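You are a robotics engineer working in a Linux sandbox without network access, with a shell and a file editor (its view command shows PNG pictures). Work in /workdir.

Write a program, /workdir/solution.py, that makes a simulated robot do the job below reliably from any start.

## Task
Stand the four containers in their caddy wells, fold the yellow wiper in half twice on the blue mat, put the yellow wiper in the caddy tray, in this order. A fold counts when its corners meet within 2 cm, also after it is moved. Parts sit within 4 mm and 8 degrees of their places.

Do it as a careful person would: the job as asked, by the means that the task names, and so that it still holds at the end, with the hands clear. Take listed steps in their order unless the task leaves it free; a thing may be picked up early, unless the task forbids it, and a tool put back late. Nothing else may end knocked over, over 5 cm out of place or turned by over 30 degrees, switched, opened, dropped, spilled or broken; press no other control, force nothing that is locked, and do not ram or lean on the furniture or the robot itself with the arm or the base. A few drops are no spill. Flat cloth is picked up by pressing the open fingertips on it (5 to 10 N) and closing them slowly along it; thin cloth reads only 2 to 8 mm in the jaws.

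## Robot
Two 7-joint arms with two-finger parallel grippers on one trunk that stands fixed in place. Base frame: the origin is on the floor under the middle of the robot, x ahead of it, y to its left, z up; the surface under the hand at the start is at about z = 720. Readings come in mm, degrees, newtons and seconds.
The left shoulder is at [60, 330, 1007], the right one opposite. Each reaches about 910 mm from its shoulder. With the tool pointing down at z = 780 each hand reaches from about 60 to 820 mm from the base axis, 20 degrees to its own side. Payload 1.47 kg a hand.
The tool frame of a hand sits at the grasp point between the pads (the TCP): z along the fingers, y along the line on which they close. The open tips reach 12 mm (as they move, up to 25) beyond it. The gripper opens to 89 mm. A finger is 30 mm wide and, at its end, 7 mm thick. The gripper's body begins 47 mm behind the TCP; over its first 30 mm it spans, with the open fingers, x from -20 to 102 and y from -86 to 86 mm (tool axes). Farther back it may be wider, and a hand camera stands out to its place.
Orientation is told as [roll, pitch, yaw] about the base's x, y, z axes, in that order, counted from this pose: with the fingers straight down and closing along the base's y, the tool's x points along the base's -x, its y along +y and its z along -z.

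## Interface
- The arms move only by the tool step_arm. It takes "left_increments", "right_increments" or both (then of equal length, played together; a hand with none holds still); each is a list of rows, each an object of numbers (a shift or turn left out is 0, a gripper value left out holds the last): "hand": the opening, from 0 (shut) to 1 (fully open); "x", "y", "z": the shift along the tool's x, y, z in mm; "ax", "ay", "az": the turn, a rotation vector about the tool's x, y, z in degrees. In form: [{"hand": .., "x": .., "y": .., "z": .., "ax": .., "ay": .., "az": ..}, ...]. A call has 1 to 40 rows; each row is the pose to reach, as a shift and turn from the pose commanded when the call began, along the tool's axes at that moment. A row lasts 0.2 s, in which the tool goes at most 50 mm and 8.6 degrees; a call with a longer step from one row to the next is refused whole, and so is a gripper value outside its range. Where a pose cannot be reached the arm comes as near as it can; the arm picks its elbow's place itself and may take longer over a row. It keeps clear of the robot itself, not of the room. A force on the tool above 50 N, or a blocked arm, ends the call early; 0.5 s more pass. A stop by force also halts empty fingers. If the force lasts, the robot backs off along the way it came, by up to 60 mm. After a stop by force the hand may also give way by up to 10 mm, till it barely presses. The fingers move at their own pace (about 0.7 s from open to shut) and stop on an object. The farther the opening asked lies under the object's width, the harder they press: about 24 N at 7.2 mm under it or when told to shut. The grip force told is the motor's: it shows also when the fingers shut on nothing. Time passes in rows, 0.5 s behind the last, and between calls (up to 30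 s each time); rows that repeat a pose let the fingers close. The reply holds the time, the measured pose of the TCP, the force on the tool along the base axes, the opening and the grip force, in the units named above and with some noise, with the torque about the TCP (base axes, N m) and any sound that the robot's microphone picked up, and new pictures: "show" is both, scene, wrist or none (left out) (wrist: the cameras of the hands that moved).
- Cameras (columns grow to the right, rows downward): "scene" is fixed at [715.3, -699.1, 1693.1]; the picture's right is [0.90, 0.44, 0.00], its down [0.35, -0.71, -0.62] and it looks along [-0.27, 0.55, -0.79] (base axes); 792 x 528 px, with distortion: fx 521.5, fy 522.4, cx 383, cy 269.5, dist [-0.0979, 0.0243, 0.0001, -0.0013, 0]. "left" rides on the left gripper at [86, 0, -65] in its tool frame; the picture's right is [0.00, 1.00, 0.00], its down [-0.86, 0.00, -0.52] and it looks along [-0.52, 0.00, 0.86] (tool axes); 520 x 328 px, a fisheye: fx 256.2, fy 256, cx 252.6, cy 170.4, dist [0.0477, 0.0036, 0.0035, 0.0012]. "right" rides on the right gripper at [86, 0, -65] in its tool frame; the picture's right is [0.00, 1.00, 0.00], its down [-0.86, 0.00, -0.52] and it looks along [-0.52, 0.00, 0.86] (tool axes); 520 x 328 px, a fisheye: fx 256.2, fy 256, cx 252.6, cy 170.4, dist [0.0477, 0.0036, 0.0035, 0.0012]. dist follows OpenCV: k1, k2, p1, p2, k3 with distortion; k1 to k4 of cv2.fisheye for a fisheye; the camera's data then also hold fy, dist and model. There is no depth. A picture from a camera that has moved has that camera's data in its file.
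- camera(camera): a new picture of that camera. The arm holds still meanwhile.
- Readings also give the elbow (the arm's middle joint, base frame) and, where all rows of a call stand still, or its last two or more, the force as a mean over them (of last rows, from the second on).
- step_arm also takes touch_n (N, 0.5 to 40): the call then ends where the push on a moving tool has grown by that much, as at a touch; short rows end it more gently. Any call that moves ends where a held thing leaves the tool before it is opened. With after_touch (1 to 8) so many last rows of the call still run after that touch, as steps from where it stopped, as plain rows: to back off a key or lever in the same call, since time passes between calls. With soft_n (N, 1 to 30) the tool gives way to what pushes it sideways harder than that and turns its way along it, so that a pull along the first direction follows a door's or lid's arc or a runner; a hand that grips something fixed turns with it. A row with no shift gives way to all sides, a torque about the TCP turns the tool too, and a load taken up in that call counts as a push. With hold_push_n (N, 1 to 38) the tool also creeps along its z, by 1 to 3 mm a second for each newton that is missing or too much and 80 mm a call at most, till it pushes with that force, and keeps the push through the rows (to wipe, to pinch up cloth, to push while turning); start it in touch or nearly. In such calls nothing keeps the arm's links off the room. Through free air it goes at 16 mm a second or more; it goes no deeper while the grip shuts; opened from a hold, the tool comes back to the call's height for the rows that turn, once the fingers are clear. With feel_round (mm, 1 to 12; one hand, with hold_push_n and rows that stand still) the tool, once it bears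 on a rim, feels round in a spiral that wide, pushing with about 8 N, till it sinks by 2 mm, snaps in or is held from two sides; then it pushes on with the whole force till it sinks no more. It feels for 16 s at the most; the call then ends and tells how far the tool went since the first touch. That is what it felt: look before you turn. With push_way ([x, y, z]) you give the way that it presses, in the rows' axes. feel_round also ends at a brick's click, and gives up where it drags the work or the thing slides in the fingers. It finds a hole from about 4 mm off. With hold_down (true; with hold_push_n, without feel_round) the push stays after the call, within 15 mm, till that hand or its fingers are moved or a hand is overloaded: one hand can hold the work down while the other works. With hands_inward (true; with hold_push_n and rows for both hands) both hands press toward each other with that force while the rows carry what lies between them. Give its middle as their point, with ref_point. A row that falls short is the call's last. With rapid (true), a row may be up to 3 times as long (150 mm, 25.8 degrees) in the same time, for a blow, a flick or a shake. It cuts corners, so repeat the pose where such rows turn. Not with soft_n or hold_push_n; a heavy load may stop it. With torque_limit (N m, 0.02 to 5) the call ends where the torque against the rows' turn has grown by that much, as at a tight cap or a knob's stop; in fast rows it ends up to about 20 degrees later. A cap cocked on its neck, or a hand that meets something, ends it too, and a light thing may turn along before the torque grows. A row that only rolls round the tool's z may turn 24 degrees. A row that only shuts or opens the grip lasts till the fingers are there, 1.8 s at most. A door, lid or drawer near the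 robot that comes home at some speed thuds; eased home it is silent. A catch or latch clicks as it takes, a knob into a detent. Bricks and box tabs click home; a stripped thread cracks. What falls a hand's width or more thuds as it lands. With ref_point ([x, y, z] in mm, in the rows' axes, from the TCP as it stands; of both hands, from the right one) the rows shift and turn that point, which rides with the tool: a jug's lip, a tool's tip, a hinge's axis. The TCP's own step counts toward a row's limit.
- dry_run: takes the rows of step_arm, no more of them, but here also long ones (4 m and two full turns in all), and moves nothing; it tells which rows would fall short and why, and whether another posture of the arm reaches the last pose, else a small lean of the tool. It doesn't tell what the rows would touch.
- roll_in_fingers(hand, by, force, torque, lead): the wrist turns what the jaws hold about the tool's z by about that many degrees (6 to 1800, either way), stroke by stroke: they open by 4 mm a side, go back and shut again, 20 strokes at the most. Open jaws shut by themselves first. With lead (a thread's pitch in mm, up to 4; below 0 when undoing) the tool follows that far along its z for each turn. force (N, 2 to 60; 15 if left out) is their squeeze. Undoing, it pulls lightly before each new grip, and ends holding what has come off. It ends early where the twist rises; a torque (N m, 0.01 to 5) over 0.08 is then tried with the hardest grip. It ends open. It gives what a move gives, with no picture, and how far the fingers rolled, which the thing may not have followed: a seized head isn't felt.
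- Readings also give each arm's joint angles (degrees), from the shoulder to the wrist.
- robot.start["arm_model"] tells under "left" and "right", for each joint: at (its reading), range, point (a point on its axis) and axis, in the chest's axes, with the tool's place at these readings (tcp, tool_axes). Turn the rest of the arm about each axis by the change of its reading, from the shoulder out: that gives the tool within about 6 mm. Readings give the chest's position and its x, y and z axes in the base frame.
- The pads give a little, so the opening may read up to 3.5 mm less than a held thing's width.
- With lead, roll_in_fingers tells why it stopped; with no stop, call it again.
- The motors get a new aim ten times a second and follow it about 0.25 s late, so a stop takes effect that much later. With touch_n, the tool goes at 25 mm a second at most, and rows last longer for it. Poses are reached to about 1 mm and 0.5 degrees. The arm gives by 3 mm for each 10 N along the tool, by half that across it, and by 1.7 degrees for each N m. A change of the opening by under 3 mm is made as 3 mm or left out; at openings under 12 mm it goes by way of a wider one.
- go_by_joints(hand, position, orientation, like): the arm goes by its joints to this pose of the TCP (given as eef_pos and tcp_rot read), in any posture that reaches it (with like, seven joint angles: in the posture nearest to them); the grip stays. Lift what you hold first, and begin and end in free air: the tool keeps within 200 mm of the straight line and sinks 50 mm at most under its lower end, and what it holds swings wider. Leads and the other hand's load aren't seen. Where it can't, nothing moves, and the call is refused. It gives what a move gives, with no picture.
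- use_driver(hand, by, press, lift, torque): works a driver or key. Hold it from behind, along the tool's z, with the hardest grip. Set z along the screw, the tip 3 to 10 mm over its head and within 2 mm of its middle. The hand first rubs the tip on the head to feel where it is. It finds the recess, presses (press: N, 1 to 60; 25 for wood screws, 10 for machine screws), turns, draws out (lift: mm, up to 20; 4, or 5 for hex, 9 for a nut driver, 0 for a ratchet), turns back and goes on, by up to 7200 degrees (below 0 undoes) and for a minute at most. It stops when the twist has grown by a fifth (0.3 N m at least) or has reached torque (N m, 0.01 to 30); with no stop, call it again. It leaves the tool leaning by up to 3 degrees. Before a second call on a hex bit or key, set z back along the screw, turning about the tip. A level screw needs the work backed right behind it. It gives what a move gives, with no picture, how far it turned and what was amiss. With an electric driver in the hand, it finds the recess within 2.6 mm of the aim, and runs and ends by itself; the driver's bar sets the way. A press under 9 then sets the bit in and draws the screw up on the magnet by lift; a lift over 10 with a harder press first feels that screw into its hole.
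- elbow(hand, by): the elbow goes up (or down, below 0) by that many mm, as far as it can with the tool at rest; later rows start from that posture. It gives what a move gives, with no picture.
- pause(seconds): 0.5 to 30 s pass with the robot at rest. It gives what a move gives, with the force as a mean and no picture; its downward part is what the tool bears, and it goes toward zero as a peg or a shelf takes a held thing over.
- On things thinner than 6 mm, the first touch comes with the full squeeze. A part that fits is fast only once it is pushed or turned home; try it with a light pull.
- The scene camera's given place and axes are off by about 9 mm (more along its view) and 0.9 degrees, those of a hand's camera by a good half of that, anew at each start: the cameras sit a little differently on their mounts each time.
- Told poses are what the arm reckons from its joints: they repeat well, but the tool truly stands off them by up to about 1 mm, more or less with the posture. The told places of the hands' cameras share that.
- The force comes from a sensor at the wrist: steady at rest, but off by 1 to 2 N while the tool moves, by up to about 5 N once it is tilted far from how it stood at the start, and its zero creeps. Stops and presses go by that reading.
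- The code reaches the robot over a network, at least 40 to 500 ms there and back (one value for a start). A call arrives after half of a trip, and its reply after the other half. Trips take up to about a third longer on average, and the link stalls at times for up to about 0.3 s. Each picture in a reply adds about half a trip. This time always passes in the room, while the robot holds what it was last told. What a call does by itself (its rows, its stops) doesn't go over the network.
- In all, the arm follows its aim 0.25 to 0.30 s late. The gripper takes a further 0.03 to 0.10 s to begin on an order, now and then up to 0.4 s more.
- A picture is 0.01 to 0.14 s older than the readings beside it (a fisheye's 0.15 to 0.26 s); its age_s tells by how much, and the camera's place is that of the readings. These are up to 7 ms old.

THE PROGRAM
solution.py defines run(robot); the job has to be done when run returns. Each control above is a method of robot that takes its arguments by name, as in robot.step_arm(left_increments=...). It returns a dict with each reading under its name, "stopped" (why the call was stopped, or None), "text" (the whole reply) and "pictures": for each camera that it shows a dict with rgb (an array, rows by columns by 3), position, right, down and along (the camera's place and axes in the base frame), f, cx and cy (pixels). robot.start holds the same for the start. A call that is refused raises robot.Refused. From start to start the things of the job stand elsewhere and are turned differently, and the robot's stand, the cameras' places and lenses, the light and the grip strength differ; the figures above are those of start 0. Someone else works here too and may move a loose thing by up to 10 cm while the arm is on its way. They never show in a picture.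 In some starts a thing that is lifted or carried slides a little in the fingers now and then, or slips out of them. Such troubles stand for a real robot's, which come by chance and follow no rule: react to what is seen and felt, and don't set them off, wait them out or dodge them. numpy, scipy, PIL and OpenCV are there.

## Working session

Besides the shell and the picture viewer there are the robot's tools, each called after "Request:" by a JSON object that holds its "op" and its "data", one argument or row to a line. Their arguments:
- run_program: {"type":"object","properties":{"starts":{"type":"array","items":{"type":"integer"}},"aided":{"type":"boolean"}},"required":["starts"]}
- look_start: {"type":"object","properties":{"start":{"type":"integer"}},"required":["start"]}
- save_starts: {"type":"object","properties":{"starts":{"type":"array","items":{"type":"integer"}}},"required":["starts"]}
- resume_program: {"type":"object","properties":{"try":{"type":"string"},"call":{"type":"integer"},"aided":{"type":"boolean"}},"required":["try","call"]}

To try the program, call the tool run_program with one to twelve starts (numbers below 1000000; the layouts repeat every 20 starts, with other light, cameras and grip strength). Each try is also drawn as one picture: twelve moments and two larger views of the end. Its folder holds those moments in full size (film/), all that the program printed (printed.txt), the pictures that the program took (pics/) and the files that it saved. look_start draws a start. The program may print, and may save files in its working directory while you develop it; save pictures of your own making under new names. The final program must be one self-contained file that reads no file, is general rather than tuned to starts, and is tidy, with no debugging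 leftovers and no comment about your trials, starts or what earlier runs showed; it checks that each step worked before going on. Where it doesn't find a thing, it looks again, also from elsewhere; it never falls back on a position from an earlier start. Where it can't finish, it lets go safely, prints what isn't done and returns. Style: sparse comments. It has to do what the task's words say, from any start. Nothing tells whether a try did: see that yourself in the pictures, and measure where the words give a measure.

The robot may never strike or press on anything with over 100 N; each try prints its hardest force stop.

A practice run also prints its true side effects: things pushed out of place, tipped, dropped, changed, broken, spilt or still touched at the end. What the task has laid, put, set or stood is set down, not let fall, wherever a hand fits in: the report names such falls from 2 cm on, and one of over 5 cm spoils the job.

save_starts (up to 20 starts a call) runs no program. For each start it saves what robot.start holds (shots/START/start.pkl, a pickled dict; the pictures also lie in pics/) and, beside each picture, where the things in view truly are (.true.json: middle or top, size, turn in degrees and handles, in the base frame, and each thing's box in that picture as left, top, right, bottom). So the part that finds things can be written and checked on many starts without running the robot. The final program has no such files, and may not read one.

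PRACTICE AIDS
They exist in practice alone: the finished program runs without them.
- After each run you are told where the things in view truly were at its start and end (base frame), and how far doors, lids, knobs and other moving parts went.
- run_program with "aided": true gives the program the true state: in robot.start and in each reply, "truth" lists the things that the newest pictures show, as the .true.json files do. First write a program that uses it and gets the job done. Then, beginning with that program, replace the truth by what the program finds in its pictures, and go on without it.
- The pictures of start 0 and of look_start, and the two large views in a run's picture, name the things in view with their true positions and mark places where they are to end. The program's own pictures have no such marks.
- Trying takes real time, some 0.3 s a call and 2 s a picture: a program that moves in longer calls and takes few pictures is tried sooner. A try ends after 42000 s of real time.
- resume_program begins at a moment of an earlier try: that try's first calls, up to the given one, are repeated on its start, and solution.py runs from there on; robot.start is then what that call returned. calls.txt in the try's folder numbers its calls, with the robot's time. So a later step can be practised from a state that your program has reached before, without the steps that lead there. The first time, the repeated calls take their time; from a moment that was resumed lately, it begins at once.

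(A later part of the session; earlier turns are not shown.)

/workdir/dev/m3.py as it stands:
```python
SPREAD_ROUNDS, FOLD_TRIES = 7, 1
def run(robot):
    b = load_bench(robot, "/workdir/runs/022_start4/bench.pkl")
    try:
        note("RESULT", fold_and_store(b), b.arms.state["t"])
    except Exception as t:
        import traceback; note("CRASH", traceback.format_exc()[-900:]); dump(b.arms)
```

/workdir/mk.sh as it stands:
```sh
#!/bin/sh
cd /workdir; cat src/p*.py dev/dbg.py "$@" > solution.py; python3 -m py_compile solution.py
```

```bash
cd /workdir && cat src/p2_vision.py
```

```text
# ---------------------------------------------------------------- seeing

MAT_COLOUR = np.array([85.0, 125.0, 170.0], np.float32)
UP = np.array([0.0, 0.0, 1.0])

# bands and lid: (height, radius, colour) on the side and on top; well: its place from the tray's middle.
Container = namedtuple("Container", "name radius height grasp bands lid well rim_radius")
VIAL = Container("lens fluid vial", 11.5, 88, 81, ((16, 11.5, "warm"), (42, 11.5, "white"), (79, 11, "orange")),
                 (88, 11, "orange"), (139.5, 20.0), 13.7)
SWABS = Container("swab canister", 16.5, 106, 86, ((25, 15.7, "white"), (48, 15.7, "white"), (98, 16.5, "green")),
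                  (106, 16.3, "green"), (139.5, -95.8), 18.0)
DUSTER = Container("duster can", 20.5, 125, 92,
                   ((20, 20.5, "red"), (52, 20.5, "white"), (93, 20.5, "red"), (116, 17.5, "dark")),
                   (125, 17.5, "grey"), (139.5, -35.9), 22.9)
RINSE = Container("rinse bottle", 25.5, 140, 96, ((18, 25.5, "white"), (85, 25.5, "white"), (110, 12.6, "blue")),
                  (117, 12.6, "blue"), (139.5, 81.7), 28.1)
CONTAINERS = (VIAL, SWABS, DUSTER, RINSE)
WELL_TOP, TRAY_TOP, CADDY_FLOOR = 754.0, 741.3, 724.0
TRAY_HALF = np.array([101.4, 115.7])


def plane_grid(centre, half, step):
    """Points of a top view whose rows run along x and whose columns run along y."""
    hx, hy = np.broadcast_to(half, 2)
    xs, ys = np.arange(-hx, hx + 1e-6, step), np.arange(-hy, hy + 1e-6, step)
    return np.stack(np.meshgrid(xs, ys, indexing="ij"), -1) + centre


def turned(points, angle):
    return np.asarray(points) @ np.array([heading(angle), heading(angle + 90)])


def peak_offsets(profiles, offsets):
    """Place and height of each profile's peak, between the samples."""
    best = np.clip(profiles.argmax(1), 1, len(offsets) - 2)
    a, b, c = (profiles[np.arange(len(best)), best + k] for k in (-1, 0, 1))
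    shift = np.clip((a - c) / np.minimum(2 * (a - 2 * b + c), -1e-9), -1, 1)
    return offsets[best] + shift * (offsets[1] - offsets[0]), b


def blueness(view):
    r, b = view.rgb[..., 0], view.rgb[..., 2]
    return cv2.GaussianBlur((b - r) / (b + r + 20), (0, 0), 1.0)


def mat_colour(view):
    blue = blueness(view) > 0.17
    return np.median(view.rgb[blue], axis=0) if blue.sum() > 2000 else MAT_COLOUR


def colour_maps(view):
    """Which pixels have which colour, judged against the mat's own."""
    gain = MAT_COLOUR / mat_colour(view)
    gain = gain.mean() * (gain / gain.mean()) ** 0.7
    hsv = cv2.cvtColor(cv2.GaussianBlur(view.rgb * gain / 255, (0, 0), 0.7).astype(np.float32), cv2.COLOR_RGB2HSV)
    hue, sat, value = wrap(hsv[..., 0] - 150) + 150, hsv[..., 1], hsv[..., 2]
    mat_hue = cv2.cvtColor((mat_colour(view) * gain / 255).astype(np.float32)[None, None], cv2.COLOR_RGB2HSV)[0, 0, 0]
    maps = {"red": (hue < 11) & (sat > 0.35),
            "orange": (hue > 9) & (hue < np.where(view.rgb[..., 0] > 250, 44, 37)) & (sat > 0.26) & (value > 0.25),
            "warm": (hue < 37) & (sat > 0.15) | (value < 0.25),
            "green": (hue > 95) & (hue < 175) & (sat > 0.27) & (value > 0.15),
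            "blue": (hue < 255) & ((hue > 205) & (sat > 0.63) | (hue > mat_hue + 8) & (sat > 0.25)),
            "white": (sat < 0.33) & (value > 0.36),
            "grey": (sat < 0.3) & (value < 0.8),
            "dark": (sat < 0.45) & (value < 0.42),
            "yellow": (hue > 39) & (hue < 75) & (sat > 0.42) & (value > 0.15)}
    return {name: cv2.GaussianBlur(m.astype(np.float32), (0, 0), 1.0) for name, m in maps.items()}


def mat_edge_pixels(view, middle, turn, search):
    """Pixels on the mat's near and far edge, each with the sign of its side."""
    colour = mat_colour(view)
    chroma = cv2.GaussianBlur((view.rgb[..., 2] - view.rgb[..., 0]) / (colour[2] - colour[0]), (0, 0), 0.8)
    offsets = np.arange(-search, search + 0.1, 0.5)
    pixels, sides = [np.zeros((0, 2))], [np.zeros(0)]
    for side in (-1, 1):
        out = side * heading(turn)
        line = [middle, 0] + out * MAT_DEPTH / 2 + np.arange(-800, 800, 8)[:, None] * heading(turn + 90)
        line = line[view.sees(lift(line, MAT_Z), 14) & (norm(line - view.origin[:2]) < 1.7 * (view.origin[2] - MAT_Z))]
        if not len(line):
            continue
        across = lift(line[:, None] + offsets[:, None] * out, MAT_Z)
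        where, _ = peak_offsets(-ndimage.gaussian_filter1d(view.sample(chroma, across), 3, order=1), offsets)
        edge = line + where[:, None] * out
        inner, outer = (view.sample(chroma, lift(edge + d * out, MAT_Z)) for d in (-7, 7))
        good = (inner > 0.55) & (np.abs(outer) < 0.4 * inner) & (np.abs(where) < search - 1)
        pixels.append(view.project(lift(edge[good], MAT_Z)))
        sides.append(np.full(good.sum(), side))
    return np.concatenate(pixels), np.concatenate(sides)


def find_mat(views):
    """The x of the mat's middle, roughly."""
    grid = plane_grid([550, 0], (450, 600), 3.0)
    steps = 0
    for view in views:
        blue = view.sample(np.where(blueness(view) > 0.15, 2, 1).astype(np.float32), lift(grid, MAT_Z))
        steps = steps + ((blue[4:] - blue[:-4]) * (blue[4:] * blue[:-4] > 0.9)).sum(1)
    span = int(round(MAT_DEPTH / 3))
    score = ndimage.gaussian_filter1d(steps[:-span] - steps[span:], 2)
    return grid[score.argmax() + 2, 0, 0] + MAT_DEPTH / 2


def caddy_rims(caddy):
    """Points on the rims of the wells and the tray, with their normals; caddy is the tray's x, y and turn."""
    ring, along = heading(np.arange(0, 360, 12)).T, np.linspace(-0.85, 0.85, 20)
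    points = [lift(c.well + ring * c.rim_radius, WELL_TOP) for c in CONTAINERS]
    normals = [ring] * len(CONTAINERS)
    for out in heading(np.arange(0, 360, 90)).T:
        points.append(lift((out + along[:, None] * out[::-1]) * TRAY_HALF, TRAY_TOP))
        normals.append(np.tile(out, (len(along), 1)))
    points = np.concatenate(points)
    return lift(turned(points[:, :2], caddy[2]) + caddy[:2], points[:, 2]), turned(np.concatenate(normals), caddy[2])


def rim_pixels(view, caddy, search):
    """Which of the rim points show as a bright line nearby, and at which pixels."""
    points, normals = caddy_rims(caddy)
    offsets = np.arange(-search - 3, search + 3.1, 0.25)
    across = points[:, None] + offsets[:, None] * lift(normals, 0)[:, None]
    profiles = view.sample(np.log(view.rgb[..., 0] + 5), across)
    ridge = -ndimage.gaussian_filter1d(profiles, 5, order=2)
    where, strength = peak_offsets(ridge[:, 10:-10], offsets[10:-10])
    found = points + where[:, None] * lift(normals, 0)
    good = ((strength > 0.001) & (np.abs(where) < search) & view.sees(points, 8)
            & (np.abs(view.sample(blueness(view), found)) < 0.16) & (profiles.min(1) > 3.3))
    return good, view.project(found)


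def rim_errors(view, caddy, good, pixels):
    points, normals = caddy_rims(caddy)
    return ((view.on_plane(pixels, points[:, 2]) - points[:, :2]) * normals).sum(1)[good]


def fit_caddy(views, caddy, searches=(4, 2.5)):
    """The caddy's pose near a guess, and the share of its rims that lie where that pose has them."""
    for search in searches:
        seen = [(v, *rim_pixels(v, caddy, search)) for v in views]
        start = np.array(caddy, float)

        def errors(p):
            return np.concatenate([(p - start) / 10] + [rim_errors(v, p, good, uv) for v, good, uv in seen])

        caddy = least_squares(errors, start, loss="soft_l1", f_scale=0.5).x
    return caddy, np.sum(np.abs(errors(caddy)[3:]) < 1.2) / len(views) / len(seen[0][1])


def find_caddy(view, centre, half):
    """Search for the pattern of the rims around a point; gives the best pose and its share of rims."""
    grid, size = plane_grid(centre, np.add(half, 190), 2.0), 95
    grey = np.log(view.rgb[..., 0] + 5)
    ridges = []
    for z in (WELL_TOP, TRAY_TOP):
        top = view.sample(grey, lift(grid, z))
        ridge = np.clip(top - cv2.medianBlur(top, 5), 0, 0.1)
        ridges.append(cv2.GaussianBlur(ridge * (view.sample(blueness(view), lift(grid, z)) < 0.16), (0, 0), 1.0))
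    guesses = []
    for turn in np.arange(-30, 31, 2.5):
        points, _ = caddy_rims(np.array([0, 0, turn]))
        score = 0
        for ridge, z in zip(ridges, (WELL_TOP, TRAY_TOP)):
            pattern = np.zeros((2 * size + 1,) * 2, np.float32)
            cells = np.clip(np.round(points[points[:, 2] == z, :2] / 2).astype(int) + size, 0, 2 * size)
            pattern[cells[:, 0], cells[:, 1]] = 1
            score = score + cv2.matchTemplate(ridge, pattern, cv2.TM_CCORR)
        i, j = np.unravel_index(score.argmax(), score.shape)
        guesses.append((score.max(), *grid[i + size, j + size], turn))
    return max((fit_caddy([view], np.array(g[1:])) for g in sorted(guesses)[-3:]), key=lambda fit: fit[1])


def calibrate(views, middle, caddy):
    """Fit both camera mounts so that the mat's edges and the caddy's rims agree in all views."""
    guess = np.r_[np.zeros(12), middle, 0.0, caddy]
    spread = np.tile([4.0, 4.0, 5.0, 0.5, 0.5, 0.5], 2)
    mount = {"left": slice(0, 6), "right": slice(6, 12)}
    for search, rim_search in ((22, 0), (9, 0), (5, 4), (5, 2.5)):
        edges = [(v, h, *mat_edge_pixels(v, guess[12], guess[13], search)) for h in HANDS for v in views[h]]
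        if rim_search == 4:
            guess[14:] = find_caddy(views["right"][0], guess[14:16], 20)[0]
        rims = [(v, *rim_pixels(v, guess[14:], rim_search)) for v in views["right"] if rim_search]

        def errors(p):
            parts = [p[:12] / spread, (p[14:] - caddy) / 50]
            for view, hand, pixels, sides in edges:
                view.remount(p[mount[hand]])
                points = view.on_plane(pixels, MAT_Z)
                weight = 250 / norm(lift(points, MAT_Z) - view.origin)
                parts.append(((points - [p[12], 0]) @ heading(p[13]) - sides * MAT_DEPTH / 2) * weight)
            return np.concatenate(parts + [rim_errors(v, p[14:], good, uv) for v, good, uv in rims])

        guess = least_squares(errors, guess, loss="soft_l1", f_scale=0.7).x
        left_over = errors(guess)[15:]
    if len(left_over) < 300 or np.median(np.abs(left_over)) > 1.0:
        raise Trouble("the mat's edges and the caddy's rims are not clear")
    return {h: guess[mount[h]] for h in HANDS}, guess[12], guess[14:]


def facing(view, feet, axis):
    """For containers on these feet: unit vectors across the axis, toward the camera and sideways, and the distance."""
    toward = view.origin - feet
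    toward = toward - (toward @ axis)[:, None] * axis
    distance = np.maximum(norm(toward), 1e-3)
    toward = toward / distance[:, None]
    return toward[:, None], np.cross(axis, toward)[:, None], distance[:, None]


def colour_score(view, maps, container, feet, axis=UP):
    """How well the colours at each place are those of the container, from 0 to 1."""
    toward, sideways, distance = facing(view, feet, axis)
    around = np.radians([-45.0, 0.0, 45.0])[:, None]
    total = weight = 0
    for height, radius, colour in container.bands:
        points = (feet[:, None] + (height + 5 * around) * axis
                  + radius * (np.cos(around) * toward + np.sin(around) * sideways))
        open_to_view = np.clip((distance[:, 0] - radius) / (0.25 * norm(view.origin - points[:, 1])), 0.05, 1)
        share = open_to_view * (1 if colour in ("white", "warm", "dark") else 2)
        total, weight = total + share * view.sample(maps[colour], points).mean(1), weight + share
    if axis[2] > 0.5:
        height, radius, colour = container.lid
        around = np.radians([0.0, 90.0, 180.0, 270.0])[:, None]
        points = feet[:, None] + height * axis + 0.7 * radius * (np.cos(around) * toward + np.sin(around) * sideways)
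        share = 0.5 if colour == "grey" else 1.2
        total, weight = total + share * view.sample(maps[colour], points).mean(1), weight + share
    return total / weight


def outline_score(view, container, feet, axis=UP):
    """How sharply the picture changes across the outline that the container would have at each place."""
    toward, sideways, distance = facing(view, feet, axis)
    gap = 1.2 * norm(view.origin - feet.mean(0) - 60 * axis) / view.picture["f"]
    points, steps = [], []
    radius = container.bands[0][1]
    cosine = np.clip(radius / distance, 0, 1)[..., None]
    for side, height in itertools.product((-1, 1), np.linspace(8, 0.62 * container.height, 12)):
        out = cosine * toward + side * np.sqrt(1 - cosine ** 2) * sideways
        points.append(feet[:, None] + height * axis + radius * out)
        steps.append(out * gap)
    around = np.radians(np.arange(0, 360, 15))[:, None]
    out = np.cos(around) * toward + np.sin(around) * sideways
    points.append(feet[:, None] + container.lid[0] * axis + container.lid[1] * out)
    steps.append(out * gap)
    points, steps = np.concatenate(points, 1), np.concatenate(steps, 1)
    image = cv2.GaussianBlur(np.log(view.rgb + 15), (0, 0), 0.8)
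    change = norm(view.sample(image, points + steps) - view.sample(image, points - steps))
    return np.sqrt(change * view.sees(points, 4)).mean(1)


def best_point(grid, score):
    i, j = np.unravel_index(score.argmax(), score.shape)
    return np.array([peak_offsets(score[None, :, j], grid[:, j, 0])[0][0],
                     peak_offsets(score[None, i, :], grid[i, :, 1])[0][0]])


def find_upright(views, container, centre, half, z=MAT_Z):
    """Where the container stands, and how well its colours fit in the best view."""
    maps = [colour_maps(v) for v in views]
    grid = plane_grid(centre, half, 4.0)
    feet = lift(grid, z).reshape(-1, 3)
    score = sum(colour_score(v, m, container, feet) ** 3 for v, m in zip(views, maps))
    spot = best_point(grid, ndimage.gaussian_filter(score.reshape(grid.shape[:2]), 0.8))
    for half, step in ((8, 1.0), (1.5, 0.5)):
        grid = plane_grid(spot, half, step)
        feet = lift(grid, z).reshape(-1, 3)
        fits = [colour_score(v, m, container, feet) for v, m in zip(views, maps)]
        score = sum(outline_score(v, container, feet) * (fit.max() > 0.5) + 0.15 * fit for v, fit in zip(views, fits))
        spot = best_point(grid, score.reshape(grid.shape[:2]))
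    return spot, max(colour_score(v, m, container, lift([spot], z))[0] for v, m in zip(views, maps))


def find_lying(views, container, centre, half, z=MAT_Z):
    """The middle and heading (foot to top) of a container that lies on its side, and how well its colours fit."""
    maps = [colour_maps(v) for v in views]

    def search(grid, angles, outline):
        best = (-1.0,)
        for angle in angles:
            axis = lift(heading(angle), 0)
            feet = lift(grid, z + container.radius).reshape(-1, 3) - axis * container.height / 2
            fits = [colour_score(v, m, container, feet, axis) for v, m in zip(views, maps)]
            score = sum(fit ** 3 + (2 * outline_score(v, container, feet, axis) if outline else 0)
                        for v, fit in zip(views, fits))
            k = score.argmax()
            best = max(best, (score[k], *grid.reshape(-1, 2)[k], angle, max(fit[k] for fit in fits)))
        return np.array(best[1:3]), best[3], best[4]

    middle, angle, _ = search(plane_grid(centre, half, 8.0), np.arange(0, 360, 12), False)
    middle, angle, _ = search(plane_grid(middle, 12, 2.0), angle + np.arange(-15, 16, 3), True)
    return search(plane_grid(middle, 3, 1.0), angle + np.arange(-2, 2.1), True)


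# ---------------------------------------------------------------- seeing the wiper

CLOTH = 296.0
Corner = namedtuple("Corner", "tip legs quality")


class Outline:
    """The wiper's outline on the mat, as points 1 mm apart that run counterclockwise."""

    def __init__(self, view, centre, near_edge, z=MAT_Z + 2):
        grid = plane_grid(centre, (260, 420), 1.0)
        points = lift(grid, z)
        r, g, b = cv2.split(view.sample(view.rgb, points))
        warm = np.minimum(r, g)
        mask = ((warm - b) / (warm + b + 20) > 0.2) & (g > 0.68 * r) & (grid[..., 0] > near_edge - 25)
        mask = cv2.morphologyEx(mask.astype(np.uint8), cv2.MORPH_OPEN, np.ones((3, 3), np.uint8))
        contours = cv2.findContours(mask, cv2.RETR_EXTERNAL, cv2.CHAIN_APPROX_NONE)[0]
        contour = max(contours, key=cv2.contourArea, default=None)
        if contour is None or cv2.contourArea(contour) < 5000:
            raise Trouble("the wiper is not in view")
        self.origin, self.area = grid[0, 0], cv2.contourArea(contour)
        self.shade = cv2.GaussianBlur(np.log(warm + 10), (0, 0), 1.5)
        self.mask = cv2.drawContours(np.zeros_like(mask), [contour], 0, 1, -1)
        self.middle, self.depth = grid[self.mask > 0].mean(0), ndimage.distance_transform_edt(self.mask)
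        line = ndimage.gaussian_filter1d(contour[:, 0, ::-1].astype(float), 1.5, axis=0, mode="wrap") + self.origin
        if cv2.contourArea(line.astype(np.float32), True) < 0:
            line = line[::-1]
        length = np.r_[0, np.cumsum(norm(np.diff(line, axis=0)))]
        self.points = np.stack([np.interp(np.arange(length[-1]), length, c) for c in line.T], -1)
        self.whole = view.sees(lift(self.points, z), 3).all()

    def at(self, image, points):
        return ndimage.map_coordinates(image, np.moveaxis(points - self.origin, -1, 0), order=1)

    def corners(self):
        """Tips of the outline, rated by how much they look like a bare corner of the cloth."""
        points, count = self.points, len(self.points)
        ahead, behind = np.roll(points, -22, 0) - points, np.roll(points, 22, 0) - points
        opening = (bearing(behind.T) - bearing(ahead.T)) % 360
        found = []
        for i in np.flatnonzero((opening == ndimage.minimum_filter1d(opening, 31, mode="wrap")) & (opening < 135)):
            legs, anchors, bent = [], [], 0
            for way in (1, -1):
                leg = points[(i + way * np.arange(6, 36)) % count]
                _, spread, axes = np.linalg.svd(leg - leg.mean(0), full_matrices=False)
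                legs.append(axes[0] * np.sign(axes[0] @ (leg[-1] - leg[0])))
                anchors.append(leg.mean(0))
                bent = max(bent, spread[1] / np.sqrt(len(leg)))
            legs = np.array(legs)
            angle = (bearing(legs[1]) - bearing(legs[0])) % 360
            if not 25 < angle < 150:
                continue
            tip = anchors[0] + legs[0] * np.linalg.solve((legs * [[1], [-1]]).T, anchors[1] - anchors[0])[0]
            blunt = norm(tip - points[i])
            patch = self.at(self.shade, tip + plane_grid([22, 22], 16, 2.0) @ legs)
            flaws = np.array([(angle - 90) / 22, bent / 1.2, max(blunt - 2.5, 0) / 4, patch.std() / 0.12])
            found.append(Corner(tip if blunt < 8 else points[i], legs, 1 / (1 + flaws @ flaws)))
        return sorted(found, key=lambda corner: -corner.quality)

    def rectangle(self):
        """The middle, turn (within 45 degrees) and size of the rectangle that the outline's straight parts lie on."""
        points = self.points
        normals = bearing((np.roll(points, -8, 0) - np.roll(points, 8, 0)).T) - 90
        turn = np.degrees(np.angle(np.exp(4j * np.radians(normals)).sum())) / 4
        for width in (6.0, 3.0, 2.0):
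            weights = np.exp(-(wrap(normals - turn, 90) / width) ** 2) + 1e-9
            turn += np.average(wrap(normals - turn, 90), weights=weights)
        local = turned(points - self.middle, -turn)
        middle = self.middle + turned((np.percentile(local, 8, 0) + np.percentile(local, 92, 0)) / 2, turn)
        reach = np.array([np.median(self.extent(middle, turn + a, np.linspace(-50, 50, 11))) for a in (0, 90, 180, 270)])
        note("  rect", middle, turn, reach[:2] + reach[2:])  #D
        return middle + turned((reach[:2] - reach[2:]) / 2, turn), turn, reach[:2] + reach[2:]

    def extent(self, start, direction, offsets):
        """How far the wiper reaches in a direction, along lines at these offsets to its left."""
        steps = np.arange(0, 330, 0.5)
        lines = start + np.asarray(offsets)[:, None, None] * heading(direction + 90) + steps[:, None] * heading(direction)
        inside = self.at(self.mask.astype(np.float32), lines) > 0.5
        return np.where(inside.any(1), steps[-1] - steps[inside[:, ::-1].argmax(1)], 0)
```

```bash
cd /workdir && cat src/p3_bench.py
```

```text
# ---------------------------------------------------------------- the bench

TRAVEL_Z = 900.0
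CONTAINER_TRIES = 9


def hand_boxes(opening, load=None):
    """The hand and its load as boxes in the tool frame (lower and upper corners, y mirrored)."""
    gap = opening / 2
    boxes = [[(-15, gap, -12), (15, gap + 12, 25)], [(-17, gap, -47), (17, gap + 34, -12)],
             [(-20, 0, -150), (20, 86, -47)], [(20, 0, -110), (102, 35, -47)], [(-55, 0, -260), (50, 50, -58)]]
    if load:
        boxes.append([(-0.85 * load.radius, 0, -20), (0.85 * load.radius, load.radius, load.grasp)])
    return np.array(boxes, float)


def container_points(container, foot, axis=UP):
    """Points all over a container."""
    side = unit(np.cross(axis, [0.0, 1.0, 0.0] if axis[2] > 0.5 else UP))
    ring = heading(np.arange(0, 360, 36)).T @ np.array([side, np.cross(axis, side)])
    body = 90 if container is RINSE else container.height
    rings = [(h, container.radius) for h in np.linspace(10, body, 5)] + [(container.height, 2.0), container.lid[:2]]
    return np.concatenate([foot + h * axis + r * ring for h, r in rings])


class Bench:
    """What is known of the work place, and the looks that tell it."""

    def __init__(self, robot):
        self.robot = robot
        self.arms = Arms(robot)
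        self.mounts = {h: np.zeros(6) for h in HANDS}
        self.middle = None
        self.caddy = None
        self.standing = {}
        self.lying = {}
        self.seated = set()
        self.heap = np.zeros((0, 2))

    def look(self, hand):
        reply = self.robot.camera(camera=hand)
        keep(hand, reply, self.mounts[hand])  #D
        return View(reply["pictures"][hand], self.mounts[hand])

    def look_from(self, poses):
        self.arms.rise(poses, TRAVEL_Z)
        self.arms.move(poses, rest=2, opening=JAW_SPAN, speed=240)
        return {hand: self.look(hand) for hand in poses}

    def well(self, container):
        return self.caddy[:2] + turned(container.well, self.caddy[2])

    def survey(self, shift):
        """Calibrate the hand cameras and find the mat, the caddy and the things on the mat."""
        self.arms.park(HANDS)
        middle = 470 + shift
        for _ in range(2):
            over = middle
            first = self.look_from({h: view_pose([over + 50, 320 * SIDE[h]], 380, 180) for h in HANDS})
            middle = find_mat(first.values())
            if abs(middle - over) < 55:
                break
        caddy, share = find_caddy(first["right"], [middle - 40, -320], (120, 220))
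        if share < 0.4:
            raise Trouble("the caddy was not found")
        views = {h: [first[h]] for h in HANDS}
        for yaw in (90, 270):
            side = heading(yaw)
            seen = self.look_from({"left": view_pose([middle - 20, 300] - 40 * side, 340, yaw),
                                   "right": view_pose(caddy[:2] + [70, 0] - 25 * side, 260, yaw, 15)})
            for hand in HANDS:
                views[hand].append(seen[hand])
        self.mounts, self.middle, self.caddy = calibrate(views, middle, caddy)
        note("survey", self.mounts, self.middle, self.caddy)  #D
        self.note_containers(views["left"] + views["right"][:1], CONTAINERS, [self.middle, 250], (215, 450))
        self.note_heap([views["left"][0], views["right"][0]])

    def note_containers(self, views, containers, centre, half, least=0.6):
        found = []
        for container in containers:
            spot, fit = find_upright(views, container, centre, half)
            note("  see", container.name, spot, round(fit, 2), off(container, spot))  #D
            if fit > least:
                self.standing[container] = spot
                self.lying.pop(container, None)
                found.append(container)
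        return found

    def note_lying(self, view, container, centre, half, least=0.75):
        middle, angle, fit = find_lying([view], container, centre, half)
        note("  lying?", container.name, middle, angle, round(fit, 2), off(container, middle))  #D
        if fit > least:
            self.lying[container] = middle, angle
        return fit > least

    def note_heap(self, views):
        grid = plane_grid([self.middle, 0], (230, 450), 12.0)
        covered = sum(v.sample(colour_maps(v)["yellow"], lift(grid, MAT_Z + 15)) for v in views) > 0.6
        self.heap = grid[ndimage.binary_opening(covered, np.ones((2, 2)))]

    def obstacles(self, but=None):
        """Points on everything that stands on the mat."""
        found = [lift(self.heap, MAT_Z + 53), caddy_rims(self.caddy)[0]]
        found += [container_points(c, lift(spot, MAT_Z)) for c, spot in self.standing.items() if c is not but]
        found += [container_points(c, lift(self.well(c), CADDY_FLOOR)) for c in self.seated if c is not but]
        for container, (middle, angle) in self.lying.items():
            if container is not but:
                foot = lift(middle - heading(angle) * container.height / 2, self.ground(middle) + container.radius)
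                found.append(container_points(container, foot, lift(heading(angle), 0)))
        return np.concatenate(found)

    def in_tray(self, spot, margin=0.0):
        return np.all(np.abs(turned(spot - self.caddy[:2], -self.caddy[2])) < TRAY_HALF - margin, -1)

    def ground(self, spot):
        return CADDY_FLOOR if self.in_tray(spot) else MAT_Z

    def clearance(self, poses, opening, obstacles, load=None):
        """The gap that the hand keeps at each pose; a gap along the tool counts threefold."""
        poses = np.array(poses, float)
        axes = Rotation.from_euler("xyz", poses[:, :2:-1], degrees=True).as_matrix() * [-1, 1, -1]
        near = obstacles[norm(obstacles[:, None, :2] - poses[::4, :2]).min(1) < 260]
        local = (near - poses[:, None, :3]) @ axes
        local[..., 1] = np.abs(local[..., 1])
        least = np.full(len(poses), 100.0)
        for low, high in hand_boxes(opening, load):
            least = np.minimum(least, norm((local - np.clip(local, low, high)) * [1, 1, 3]).min(1, initial=100))
            corners = np.array(list(itertools.product((low[0], high[0]), (-high[1], high[1]), (low[2], high[2]))))
            corners = corners @ axes.transpose(0, 2, 1) + poses[:, None, :3]
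            least = np.minimum(least, (self.far_limit(corners[..., 2]) - corners[..., 0]).min(1))
        return least

    def far_limit(self, z):
        """What stands behind the mat leans away from it."""
        return self.middle + MAT_DEPTH / 2 + 8 + 0.33 * (z - MAT_Z)

    def on_mat(self, spot, margin):
        return np.abs(spot[..., 0] - self.middle) < MAT_DEPTH / 2 - margin


class Containers:
    """Stands the containers in their wells; what only the left hand reaches is first set down for the right."""

    def __init__(self, bench):
        self.bench, self.arms = bench, bench.arms
        self.gripped = None
        self.tries = dict.fromkeys(CONTAINERS, 0)
        self.lost = {c for c in CONTAINERS if c not in bench.standing}

    @staticmethod
    def opening(container):
        return min(2 * container.radius + 24, JAW_SPAN)

    def best_grasp(self, hand, container, spot, prefer):
        """The pose and clearance of the best grasp at a spot, or None where the hand does not reach."""
        poses = [Pose(*spot, MAT_Z + container.grasp, yaw) for yaw in np.arange(0, 360, 10.0)]
        poses = [p for p in poses if reachable(hand, p, turn=140) and reachable(hand, p._replace(z=TRAVEL_Z))]
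        if not poses:
            return None
        gaps = self.bench.clearance(poses, self.opening(container), self.bench.obstacles(container))
        best = np.argmax(np.minimum(gaps, 22) - 0.02 * np.abs(wrap(np.array([p.yaw for p in poses]) - prefer)))
        return poses[best], gaps[best]

    def choose_hand(self, container):
        """The right hand where it has a good grasp, else the hand with the better one."""
        spot = self.bench.standing[container]
        grasps = {h: self.best_grasp(h, container, spot, 270 if h == "right" else 180) for h in HANDS}
        options = [(min(g[1], 10) + (h == "right"), h) for h, g in grasps.items() if g]
        return max(options, default=(-100, "left"))

    def view_of(self, spot, yaw):
        """A view from beside a spot, by a hand that gets there."""
        options = [(h, view_pose(spot - 80 * heading(a), 330, a)) for a in (yaw, 180, 240, 120) for h in HANDS]
        hand, pose = max(options, key=lambda o: min(reach_margin(*o), 30, 150 - abs(wrist_turn(*o))) + 5 * (o[1].yaw == yaw)
                         + SIDE[o[0]] * spot[1] / 1000)
        self.arms.park([h for h in HANDS if h != hand])
        return self.bench.look_from({hand: within_reach(hand, pose)})[hand]

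    def search(self, container):
        """Look for a container from more and more places, and from nearer by at whatever resembles it."""
        bench = self.bench
        last = bench.standing.pop(container, bench.lying.pop(container, [(0, 300)])[0])
        places = itertools.product(sorted((300, 60, -300, 500, -150), key=lambda y: abs(y - last[1])), (180, 250, 110))
        for y, yaw in sorted(places, key=lambda place: (place[1] // 70 + 1 + self.tries[container] // 2) % 3):
            centre = np.array([bench.middle - 40, y])
            view = self.view_of(centre, yaw)
            if self.is_seated(view, container):
                bench.seated.add(container)
                return
            spot, fit = max(find_upright([view], container, [bench.middle + 30, y], (250, 400)),
                            find_lying([view], container, [bench.middle + 30, y], (240, 330))[::2], key=lambda f: f[1])
            if fit > 0.5:
                view = self.view_of(spot, 235 if yaw == 180 else 180)
                upright = find_upright([view], container, spot, 110)[1]
                if (bench.note_lying(view, container, spot, 110, max(0.75, upright + 0.1))
                        or bench.note_containers([view], [container], spot, 110)):
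                    return
        raise Trouble(f"the {container.name} was not found")

    def is_seated(self, view, container):
        well = self.bench.well(container)
        spot, fit = find_upright([view], container._replace(bands=container.bands[1:]), well, 12, CADDY_FLOOR)
        note("  seated?", container.name, spot - well, round(fit, 2))  #D
        return fit > 0.6 and norm(spot - well) < 9

    def aim(self, hand, container):
        """Bring the open hand over the container, looking again on the way; gives the grasp."""
        bench, arms = self.bench, self.arms
        arms.park([h for h in HANDS if h != hand])
        arms.rise([hand], TRAVEL_Z)
        for _ in range(4):
            known = bench.standing[container]
            prefer = (270 if hand == "right" else 180) + (0, -60, 40, -110)[self.tries[container] % 4]
            plan = self.best_grasp(hand, container, known, prefer)
            if not plan:
                break
            grasp = plan[0]
            arms.rise([hand], TRAVEL_Z)
            arms.go({hand: grasp._replace(z=TRAVEL_Z)}, opening=JAW_SPAN, rest=2, speed=240)
            view = bench.look(hand)
            for other, spot in list(bench.standing.items()):
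                if other is not container and norm(spot - known) < 220:
                    bench.note_containers([view], [other], spot, 110, least=0.85)
            spot, fit = find_upright([view], container, known, 120)
            note("  over", container.name, spot, round(fit, 2), off(container, spot))  #D
            if fit < (0.35 if norm(spot - known) < 8 else 0.6):
                break
            bench.standing[container] = spot
            if norm(spot - known) > 12:
                continue
            grasp = grasp._replace(x=spot[0], y=spot[1])
            gap = bench.clearance([grasp], self.opening(container), bench.obstacles(container))[0]
            if gap < min(4, plan[1] - 3):
                continue
            arms.go({hand: grasp._replace(z=MAT_Z + container.height + 30)}, opening=self.opening(container), rest=2)
            near = bench.look(hand)
            spot, fit = find_upright([near], container, grasp[:2], 16)
            note("  near", container.name, spot, round(fit, 2), off(container, spot), "yaw", grasp.yaw, "gap", gap)  #D
            if norm(spot - grasp[:2]) < (8 if fit > 0.6 else 4) and fit > 0.35:
                bench.standing[container] = spot
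                return grasp._replace(x=spot[0], y=spot[1])
        raise Trouble(f"the {container.name} is not where it was seen")

    def holds(self, hand, container):
        return abs(self.arms.width(hand) - 2 * container.radius + 2) < 4.5

    def bands(self, hand, container):
        """The colours down the near side of the held container, 1 mm apart."""
        position, axes = self.arms.frame(hand)
        ring = container.radius * heading(np.arange(-30, 31, 10)).T
        depths = np.arange(container.height) + container.grasp - container.height
        view = self.bench.look(hand)
        return np.log(view.sample(view.rgb, position + np.array([lift(ring, d) for d in depths]) @ axes.T).mean(1) + 15)

    def sag(self, hand, container):
        """How far the container has slid down in the fingers since they took it."""
        now, count = self.bands(hand, container), container.height - 50
        changes = [now[shift:shift + count] - self.gripped[:count] for shift in range(46)]
        sag = np.argmin([np.abs(change - change.mean(0)).mean() for change in changes])
        note("  sag", sag)  #D
        return sag

    def pick(self, hand, container):
        grasp = self.aim(hand, container)
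        self.arms.go({hand: grasp._replace(z=self.arms.pose(hand).z)})
        if self.arms.move({hand: grasp}, speed=25, touch_n=5):
            raise Trouble(f"the hand met something over the {container.name}")
        self.arms.grip([hand], 2 * container.radius - 9)
        note("  grip", hand, self.arms.width(hand), self.arms.read(hand, "gripper_force"), self.arms.read(hand, "force"))  #D
        if not self.holds(hand, container):
            raise Trouble(f"the {container.name} is not in the fingers")
        self.gripped = self.bands(hand, container)

    def route(self, hand, container, goal, heights):
        """The lowest and shortest clear way to a pose over the goal, as poses to pass."""
        start, obstacles = self.arms.pose(hand), self.bench.obstacles(container)
        yaws = np.array([start.yaw, wound(hand, goal).yaw])
        ends = np.array([start[:2], goal[:2]])
        vias = plane_grid([self.bench.middle, ends[:, 1].mean()], (180, 300), 30.0).reshape(-1, 2)
        vias = np.vstack([ends.mean(0), vias[np.argsort(norm(vias - ends[0]) + norm(vias - ends[1]))[:120]]])
        share = np.linspace(0, 1, 16)[:, None]
        for foot in heights:
            z = foot + container.grasp
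            tight = self.bench.clearance([Pose(*p, z, yaw) for p, yaw in zip(ends, yaws)], 2 * container.radius,
                                         obstacles, container).min()
            for via, turn in itertools.product(vias, (0.5, 1, 0)):
                corners = np.array([Pose(*ends[0], z, yaws[0]), Pose(*via, z, yaws[0] + turn * (yaws[1] - yaws[0])),
                                    Pose(*ends[1], z, yaws[1])])
                poses = np.vstack([a + (b - a) * share for a, b in zip(corners, corners[1:])])
                if (reachable(hand, Pose(*corners[1])) and self.bench.clearance(
                        poses, 2 * container.radius, obstacles, container).min() > np.clip(tight - 2, 3, 14)):
                    return [Pose(*c) for c in corners]
        raise Trouble(f"there is no clear way for the {container.name}")

    def carry(self, hand, container, goal, heights):
        way = self.route(hand, container, goal, heights)
        note("  route", np.round(way).tolist())  #D
        for pose, speed in zip(way, (80, 160, 160)):
            self.arms.go({hand: pose}, speed=speed)
            self.bench.standing[container] = np.array(pose[:2])
            if not self.holds(hand, container) or pose is way[0] and self.sag(hand, container) > 12:
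                raise Trouble(f"the {container.name} slipped")

    def free_spot(self, hand, container):
        """A clear place on the mat, near the hand, where the right hand can take the container."""
        bench, here = self.bench, np.array(self.arms.pose(hand)[:2])
        obstacles = bench.obstacles(container)
        spots = plane_grid([bench.middle, 0], (165, 330), 15.0).reshape(-1, 2)
        room = norm(spots[:, None] - obstacles[:, :2]).min(1) - container.radius
        room[bench.in_tray(spots)] = 0
        cost = norm(spots - here) + 0.5 * spots[:, 1] + 8 * np.maximum(70 - room, 0)
        for k in np.argsort(cost):
            taken = self.best_grasp("right", container, spots[k], 270) if room[k] > 20 else None
            if taken and taken[1] > 15 and reach_margin("right", taken[0]._replace(z=TRAVEL_Z)) > 30:
                put = self.best_grasp(hand, container, spots[k], self.arms.pose(hand).yaw)
                if put and put[1] > 15:
                    return put[0]
        raise Trouble("there is no free place on the mat")

    def let_go(self, hand, container):
        self.arms.grip([hand], self.opening(container) - 8)
        self.arms.rise([hand], TRAVEL_Z, speed=150)

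    def set_down(self, hand, container):
        goal = self.free_spot(hand, container)
        self.carry(hand, container, goal, MAT_Z + np.array([18, 62, 160]))
        if self.arms.pose(hand).z > goal.z + 50:
            self.arms.move({hand: goal._replace(z=goal.z + 45)}, speed=100)
        touched = self.arms.feel_down(hand, goal.z - 8, 3)
        note("  set", touched, self.arms.pose(hand).z - goal.z, self.arms.read(hand, "force"))  #D
        self.let_go(hand, container)

    def seat_pose(self, container):
        bench = self.bench
        poses = [Pose(*bench.well(container), CADDY_FLOOR + container.grasp, bench.caddy[2] + yaw) for yaw in (270, 90)]
        gaps = bench.clearance(poses, self.opening(container) - 8, bench.obstacles(container))
        return poses[int(gaps[0] < min(gaps[1], 8))]

    def check_caddy(self, view):
        caddy, share = fit_caddy([view], self.bench.caddy)
        note("  caddy", caddy - self.bench.caddy, share)  #D
        if share < 0.25:
            caddy, share = find_caddy(view, self.bench.caddy[:2], 110)
        moved = share >= 0.3 and norm(caddy[:2] - self.bench.caddy[:2]) + 2.5 * abs(caddy[2] - self.bench.caddy[2]) > 2
        if moved:
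            self.bench.caddy = caddy
        return moved

    def insert(self, container):
        """Lower the held container into its well; tells whether it went down to the floor."""
        arms = self.arms
        for _ in range(3):
            seat = self.seat_pose(container)
            self.carry("right", container, seat, WELL_TOP + np.array([28, 130]))
            arms.go({"right": seat._replace(z=seat.z + 55)}, speed=100, rest=2)
            if not self.check_caddy(self.bench.look("right")):
                break
        arms.feel_down("right", seat.z + 36, 3, 25)
        arms.move({"right": seat._replace(z=arms.pose("right").z)})
        touched = arms.move({"right": seat._replace(z=seat.z - 5)}, speed=14, touch_n=4)
        note("  down", bool(touched), np.array(arms.pose("right")) - seat, arms.read("right", "force"))  #D
        for radius in (4, 8, None):
            if not self.holds("right", container):
                raise Trouble(f"the {container.name} slipped")
            short = arms.pose("right").z - seat.z
            if short < 14 or short - self.sag("right", container) < 14:
                return True
            if radius:
                arms.send({"right": [{"z": 0.0}] * 2}, hold_push_n=8, feel_round=radius)
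                note("  feel", np.array(arms.pose("right")) - seat, arms.state["text"][-300:])  #D
        return False

    def raising(self, container, middle, angle):
        """Poses that take a lying container with a slanted hand, turn it upright and set it down."""
        ground = self.bench.ground(middle)
        length = min(0.57 * container.height, 62) + 31 - container.radius
        take = Pose(*(middle + heading(angle) * (length - container.height / 2)), ground + 31, angle, 45)
        high = take._replace(z=ground + length + 30)
        return [take, high, high._replace(pitch=0), high._replace(pitch=-45), take._replace(z=ground + length, pitch=-45)]

    def can_raise(self, hand, container, middle, angle):
        bench, poses = self.bench, self.raising(container, middle, angle)
        return (not bench.in_tray(middle, -60) and bench.on_mat(np.array(poses[0][:2]), 45)
                and all(reachable(hand, p, 30, 125) for p in poses + [poses[0]._replace(z=TRAVEL_Z)])
                and bench.clearance(poses, JAW_SPAN, bench.obstacles(container)).min() > 15)

    def look_at_lying(self, container):
        """The hand that reaches the lying container, and its grasp from above after a look from there."""
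        bench = self.bench
        for _ in range(3):
            middle, angle = bench.lying[container]
            options = [(h, Pose(*middle, bench.ground(middle) + 28, angle + turn)) for h in HANDS for turn in (0, 180)]
            options = [o for o in options if reachable(*o) and reachable(o[0], o[1]._replace(z=TRAVEL_Z))]
            if not options:
                break
            gaps = bench.clearance([p for _, p in options], self.opening(container), bench.obstacles(container))
            hand, grasp = options[np.argmax(np.minimum(gaps, 15) + 0.02 * np.array([reach_margin(*o) for o in options]))]
            self.arms.park([h for h in HANDS if h != hand])
            view = bench.look_from({hand: grasp._replace(z=TRAVEL_Z)})[hand]
            if not bench.note_lying(view, container, middle, 120):
                break
            seen, heads = bench.lying[container]
            if norm(seen - middle) < 15 and abs(wrap(heads - angle)) < 15:
                return hand, Pose(*seen, grasp.z, grasp.yaw + wrap(heads - angle))
        raise Trouble(f"the {container.name} cannot be taken where it lies")

    def take_lying(self, hand, container, grasp):
        self.arms.go({hand: grasp._replace(z=TRAVEL_Z)}, opening=self.opening(container))
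        self.arms.go({hand: grasp._replace(z=grasp.z + 70)}, speed=120)
        self.arms.feel_down(hand, grasp.z, 5, 25)
        self.arms.grip([hand], 2 * container.radius - 9)
        if not self.holds(hand, container):
            raise Trouble(f"the {container.name} is not in the fingers")

    def lay_for_raising(self, hand, container, grasp):
        """Move a lying container to where a slanted hand has room for it."""
        bench = self.bench
        middle, angle = bench.lying[container]
        spots = plane_grid([bench.middle, 0], (150, 510), 30.0).reshape(-1, 2)
        spots = spots[norm(spots[:, None] - bench.obstacles(container)[:, :2]).min(1) > 95]
        for spot, heads in itertools.product(spots[np.argsort(norm(spots - middle))], (90, 270, 135, 225, 180)):
            goal = Pose(*spot, MAT_Z + 28, grasp.yaw + heads - angle)
            if reachable(hand, goal._replace(z=TRAVEL_Z), 25) and self.can_raise(hand, container, spot, heads):
                break
        else:
            raise Trouble(f"there is no room to stand the {container.name} up")
        self.take_lying(hand, container, grasp)
        for pose in (self.arms.pose(hand)._replace(z=TRAVEL_Z), goal._replace(z=TRAVEL_Z), goal._replace(z=goal.z + 25)):
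            self.arms.go({hand: pose}, speed=130)
        self.arms.feel_down(hand, goal.z - 3, 3)
        self.let_go(hand, container)
        bench.lying[container] = spot, heads

    def stand_up(self, container):
        bench, arms = self.bench, self.arms
        for _ in range(3):
            hand, grasp = self.look_at_lying(container)
            hands = [h for h in (hand, *HANDS) if self.can_raise(h, container, *bench.lying[container])]
            if hands:
                break
            self.lay_for_raising(hand, container, grasp)
        else:
            raise Trouble(f"the {container.name} cannot be stood up")
        hand = hands[0]
        take, *turn, put = self.raising(container, *bench.lying[container])
        arms.park([h for h in HANDS if h != hand])
        self.take_lying(hand, container, take)
        for pose in turn:
            arms.go({hand: pose}, speed=80)
        arms.feel_down(hand, put.z - 10, 3)
        arms.grip([hand], self.opening(container))
        arms.move({hand: Pose(*(put[:2] - 60 * heading(put.yaw)), put.z + 60, *put[3:])}, speed=80)
        arms.park([hand])
        del bench.lying[container]
        bench.standing[container] = put[:2] + (31 - container.radius) * heading(put.yaw)

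    def stand(self, container):
        bench = self.bench
        if self.choose_hand(container)[1] == "left":
            self.pick("left", container)
            self.set_down("left", container)
        self.pick("right", container)
        if not self.insert(container):
            self.set_down("right", container)
            raise Trouble(f"the {container.name} did not go into its well")
        self.let_go("right", container)
        bench.standing.pop(container)
        bench.seated.add(container)

    def confirm(self):
        """Look at the wells, from a second side too where a container does not show."""
        bench = self.bench
        doubtful = set(bench.seated)
        for spot, yaw in (((0, 10), 270), ((20, -40), 90), ((190, 0), 180)):
            if doubtful:
                pose = view_pose(bench.caddy[:2] + turned(spot, bench.caddy[2]), 370, yaw, 15)
                view = bench.look_from({"right": pose})["right"]
                self.check_caddy(view)
                doubtful = {c for c in doubtful if not self.is_seated(view, c)}
        bench.seated -= doubtful

    def empty_hands(self):
        """Set down what a hand still holds, where it is, and come clear."""
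        arms = self.arms
        for hand in HANDS:
            if arms.width(hand) > 15 and arms.read(hand, "gripper_force") > 5:
                arms.feel_down(hand, MAT_Z + 28, 3, 25)
            arms.grip([hand], min(arms.width(hand) + 18, JAW_SPAN))
        arms.rise(HANDS, TRAVEL_Z, speed=100)

    def run(self):
        bench, tries = self.bench, self.tries
        while True:
            left = [c for c in CONTAINERS if c not in bench.seated and tries[c] < CONTAINER_TRIES]
            if not left:
                self.confirm()
                self.lost = {c for c in CONTAINERS if c not in bench.seated and tries[c] < CONTAINER_TRIES}
                if not self.lost:
                    return
                continue
            container = left[0]
            try:
                for container in left:
                    if container in self.lost:
                        self.search(container)
                        self.lost.remove(container)
                    if container in bench.lying:
                        self.stand_up(container)
                left = [c for c in left if c in bench.standing]
                if left:
                    container = max(left, key=lambda c: min(self.choose_hand(c)[0], 6) - tries[c] // 3)
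                    note("STAND", container.name, self.arms.state["t"])  #D
                    self.stand(container)
                    tries[container] += 1
            except Trouble as trouble:
                note("TROUBLE", str(trouble)[:90], np.array(self.arms.pose("left")), np.array(self.arms.pose("right")), self.arms.state["t"])  #D
                tries[container] += 1
                self.lost.add(container)
                self.empty_hands()
```

```bash
cd /workdir && ./mk.sh dev/m3.py && cat dev/cm.py dev/vm.py && nproc
```

```text
import sys,glob,cv2,numpy as np
# cm.py size pattern [pattern..] : one row of cloth top views per run folder
S=int(sys.argv[1]); rows=[]
for pat in sys.argv[2:]:
    pat,_,sl=pat.partition('@')
    for d in sorted(glob.glob('/workdir/runs/'+pat+('' if 'start' in pat else '_*'))):
        f=sorted(glob.glob(d+'/c*.png'))
        if sl: f=eval('f['+sl+']')
        ims=[cv2.resize(cv2.imread(x),(S,S),interpolation=cv2.INTER_AREA) for x in f]
        n=1560//S
        for i in range(0,len(ims),n):
            r=np.hstack((ims[i:i+n]+[ims[0]*0]*n)[:n]); cv2.putText(r,d.split('start')[-1],(3,S-5),0,.5,(255,0,255),2); rows.append(r)
im=np.vstack(rows); w=np.flatnonzero(im.any((0,2))).max()+1
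cv2.imwrite('/workdir/dev/m.png',im[:,:w])
import sys,glob,pickle,cv2,numpy as np
# vm.py run:n,n run:n ...
ims=[]
for a in sys.argv[1:]:
    r,ns=a.split(':')
    run=sorted(glob.glob('/workdir/runs/'+r+('' if 'start' in r else '_*')))[0]
    for n in ns.split(','):
        f=glob.glob(run+'/v%03d_*.pkl'%int(n))
        if not f: continue
        f=f[0]
        im=cv2.resize(pickle.load(open(f,'rb'))[0]['rgb'][...,::-1],(390,246),interpolation=cv2.INTER_AREA)
        cv2.putText(im,r+' '+f.split('/')[-1][:-4],(3,14),0,.5,(0,0,255),1); ims.append(im)
c=min(4,len(ims))
while len(ims)%c: ims.append(ims[0]*0)
cv2.imwrite('/workdir/dev/m.png',np.vstack([np.hstack(ims[i:i+c]) for i in range(0,len(ims),c)]))
2
```

Request:
{"op": "resume_program", "data": {
  "try": "022_start4",
  "call": 134,
  "aided": true
}}

```text
start 4: the program ran to its end; ended at 502 s after 119 calls; force stops 0; side effects: none; picture: runs/099_start4/film.png
truly, at the start (base frame, mm): rinse bottle middle [343.0, 574.0, 790.0], turned -36.0 degrees; swab canister middle [376.0, 434.0, 773.0], turned 156.0 degrees; duster can middle [426.0, 246.0, 782.0], turned -12.0 degrees; lens fluid vial middle [636.0, 189.0, 764.0], turned 6.0 degrees; yellow wiper middle [407.0, 59.0, 734.0], its own corners [[439.0, 111.0, 721.0], [511.0, 81.0, 739.0], [327.0, -43.0, 721.0], [357.0, 141.0, 721.0]], 33% lying open; blue mat top [480.0, 70.0, 720.0], turned -90.0 degrees; caddy tray top [420.0, -240.0, 724.0], turned -90.0 degrees; wipe-down caddy middle [456.0, -240.0, 737.0], turned -90.0 degrees; laser line leaflet middle [791.0, 50.0, 853.0], turned 90.0 degrees
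truly, at the end (base frame, mm): rinse bottle middle [561.0, -158.0, 794.0], turned -37.0 degrees; swab canister middle [560.0, -335.0, 777.0], turned 156.0 degrees; duster can middle [561.0, -276.0, 786.0], turned -11.0 degrees; lens fluid vial middle [560.0, -220.0, 768.0], turned 7.0 degrees; yellow wiper middle [432.0, 102.0, 723.0], its own corners [[285.0, -36.0, 725.0], [575.0, -46.0, 721.0], [570.0, 242.0, 737.0], [285.0, 241.0, 724.0]], 92% lying open; blue mat top [480.0, 70.0, 720.0], turned -90.0 degrees; caddy tray top [420.0, -240.0, 724.0], turned -90.0 degrees; wipe-down caddy middle [456.0, -240.0, 737.0], turned -90.0 degrees
```

```bash
cd /workdir && cat runs/099_start4/log.txt | cut -c1-260 && python3 dev/cm.py 380 099
```

```text
  T v1 run [[439,111,721],[511,81,739],[327,-43,721],[357,141,721]] d [80,223,186,87,190,166] 0.33
ROUND 0 area 0.31 t 240.60 [([358.0, 139.0], 91, np.float64(0.9)), ([342.0, -78.0], -109, np.float64(0.55))] -1 False
  press {'left': (2.3, 746.0), 'right': (2.3, 746.8)}
  stretch 215.75 1.65 -0.09
  stretch 218.75 3.85 0.35
  T hang [[375,166,773],[453,1,804],[393,-17,1005],[400,217,1050]] d [185,211,238,283,296,332] 0.11
  T v2 run [[555,175,721],[564,44,723],[330,-49,721],[282,217,721]] d [131,252,270,276,317,331] 0.70
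ROUND 1 area 0.69 t 277.40 [([280.0, 219.0], 138, np.float64(0.65)), ([570.0, 192.0], 37, np.float64(0.97))] 1 False
  press {'left': (2.3, 745.6), 'right': (2.3, 746.8)}
  stretch 269.99 2.70 -0.00
  T hang [[433,-46,1017],[417,-62,813],[416,212,773],[431,239,1042]] d [205,277,271,286,356,378] 0.16
  T v3 run [[668,-38,721],[403,-68,721],[430,208,721],[654,244,721]] d [267,277,227,282,342,400] 0.89
  flat? [287.5 250.7 298.5 263.3] [380.4 398.7] 0.87
ROUND 2 area 0.87 t 313.60 [([404.0, 229.0], 130, np.float64(0.61)), ([405.0, -69.0], -124, np.float64(0.92))] -1 False
  press {'left': (7.2, 746.3), 'right': (2.0, 746.1)}
  press {'left': (2.3, 746.9)}
  stretch 265.68 3.30 -0.15
  T hang [[443,33,784],[415,-39,1041],[384,244,1005],[482,254,844]] d [268,287,189,232,311,359] 0.21
  T v4 run [[567,14,721],[283,-37,726],[251,235,695],[514,281,721]] d [289,276,268,272,386,393] 0.90
ROUND 3 area 0.87 t 363.30 [([514.0, 279.0], 46, np.float64(0.85)), ([567.0, 14.0], -32, 1)] 1 False
  press {'left': (2.3, 745.8), 'right': (2.9, 746.1)}
  stretch 265.51 4.55 -0.40
  T hang [[529,-41,1033],[522,-50,789],[534,211,772],[527,237,1038]] d [244,262,267,278,363,380] 0.12
  T v5 run [[652,-40,724],[368,-45,722],[419,234,721],[653,242,721]] d [284,284,234,282,360,404] 0.90
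  flat? [275.6 258.3 298.6 284.5] [388.8 400.6] 0.89
ROUND 4 area 0.89 t 398.50 [([370.0, -43.0], -134, 1), ([655.0, -35.0], -39, np.float64(0.79))] -1 True
  SHORT left hand : row 18 (row 18: the arm would meet the other arm; short by 22.0 mm and 0.0 degrees) [[379, -14, 904, 226, 0, 0], [643, -26, 900, 321, 0, 0]] t 404.10
TROUBLE a move ended early (out of reach) 404.10
  DUMP  None ['left hand out of reach, approached as far as the arm can: row 18 (row 18: the arm would meet the other arm; short by 22.0 mm and 0.0 degrees)']
     left [379.2 -13.6 903.8 226.3  -0.3  -0.2] [ 29.9   4.4  17.4 122.9  -1.3  53.2  94.3] [ 115.   280.1 1295. ] 44.40
     right [642.7 -26.1 899.8 321.3   0.1  -0.2] [-131.1  -46.7  144.5   67.4   26.    73.8 -126.4] [ 242.  -167.  1176.9] 43.50
  T v6 run [[652,-40,724],[368,-45,722],[419,234,721],[653,242,721]] d [284,284,234,282,360,404] 0.90
  flat? [275.4 258.3 297.9 284.6] [389.5 399.3] 0.89
ROUND 5 area 0.89 t 419.80 [([395.0, 254.0], 129, np.float64(0.59)), ([371.0, -43.0], -135, np.float64(0.98))] -1 True
  press {'left': (2.9, 745.9), 'right': (8.4, 746.1)}
  press {'right': (2.3, 746.3)}
  stretch 252.53 4.80 1.00
  T hang [[417,-25,789],[414,-59,1047],[401,211,1022],[385,232,834]] d [260,271,190,263,332,362] 0.12
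  T v7 run [[432,-47,726],[637,-62,731],[652,202,726],[469,245,726]] d [206,264,188,294,332,350] 0.72
ROUND 6 area 0.71 t 471.10 [([470.0, 245.0], 125, np.float64(0.92)), ([434.0, -46.0], -139, 1)] -1 False
  press {'left': (2.3, 745.9), 'right': (2.3, 746.1)}
  stretch 270.10 2.60 -0.25
  T hang [[450,-45,1034],[488,-57,785],[496,223,778],[453,242,1043]] d [252,280,269,287,373,396] 0.14
TROUBLE the wiper does not lie flat 496.80
  DUMP  None []
     left [304.6 235.2 899.1 135.2  -4.    1.2] [ 22.8 -34.6  -1.2 158.6  -1.3  60.1 -22.2] [ -53.1  379.  1277.9] 34.50
     right [303.5 -34.  899.8 225.   -0.1   0.2] [ 28.4 -12.1  21.7 140.7   5.6  50.9   1.2] [  38.  -319.9 1304. ] 33.60
RESULT False 501.80
```

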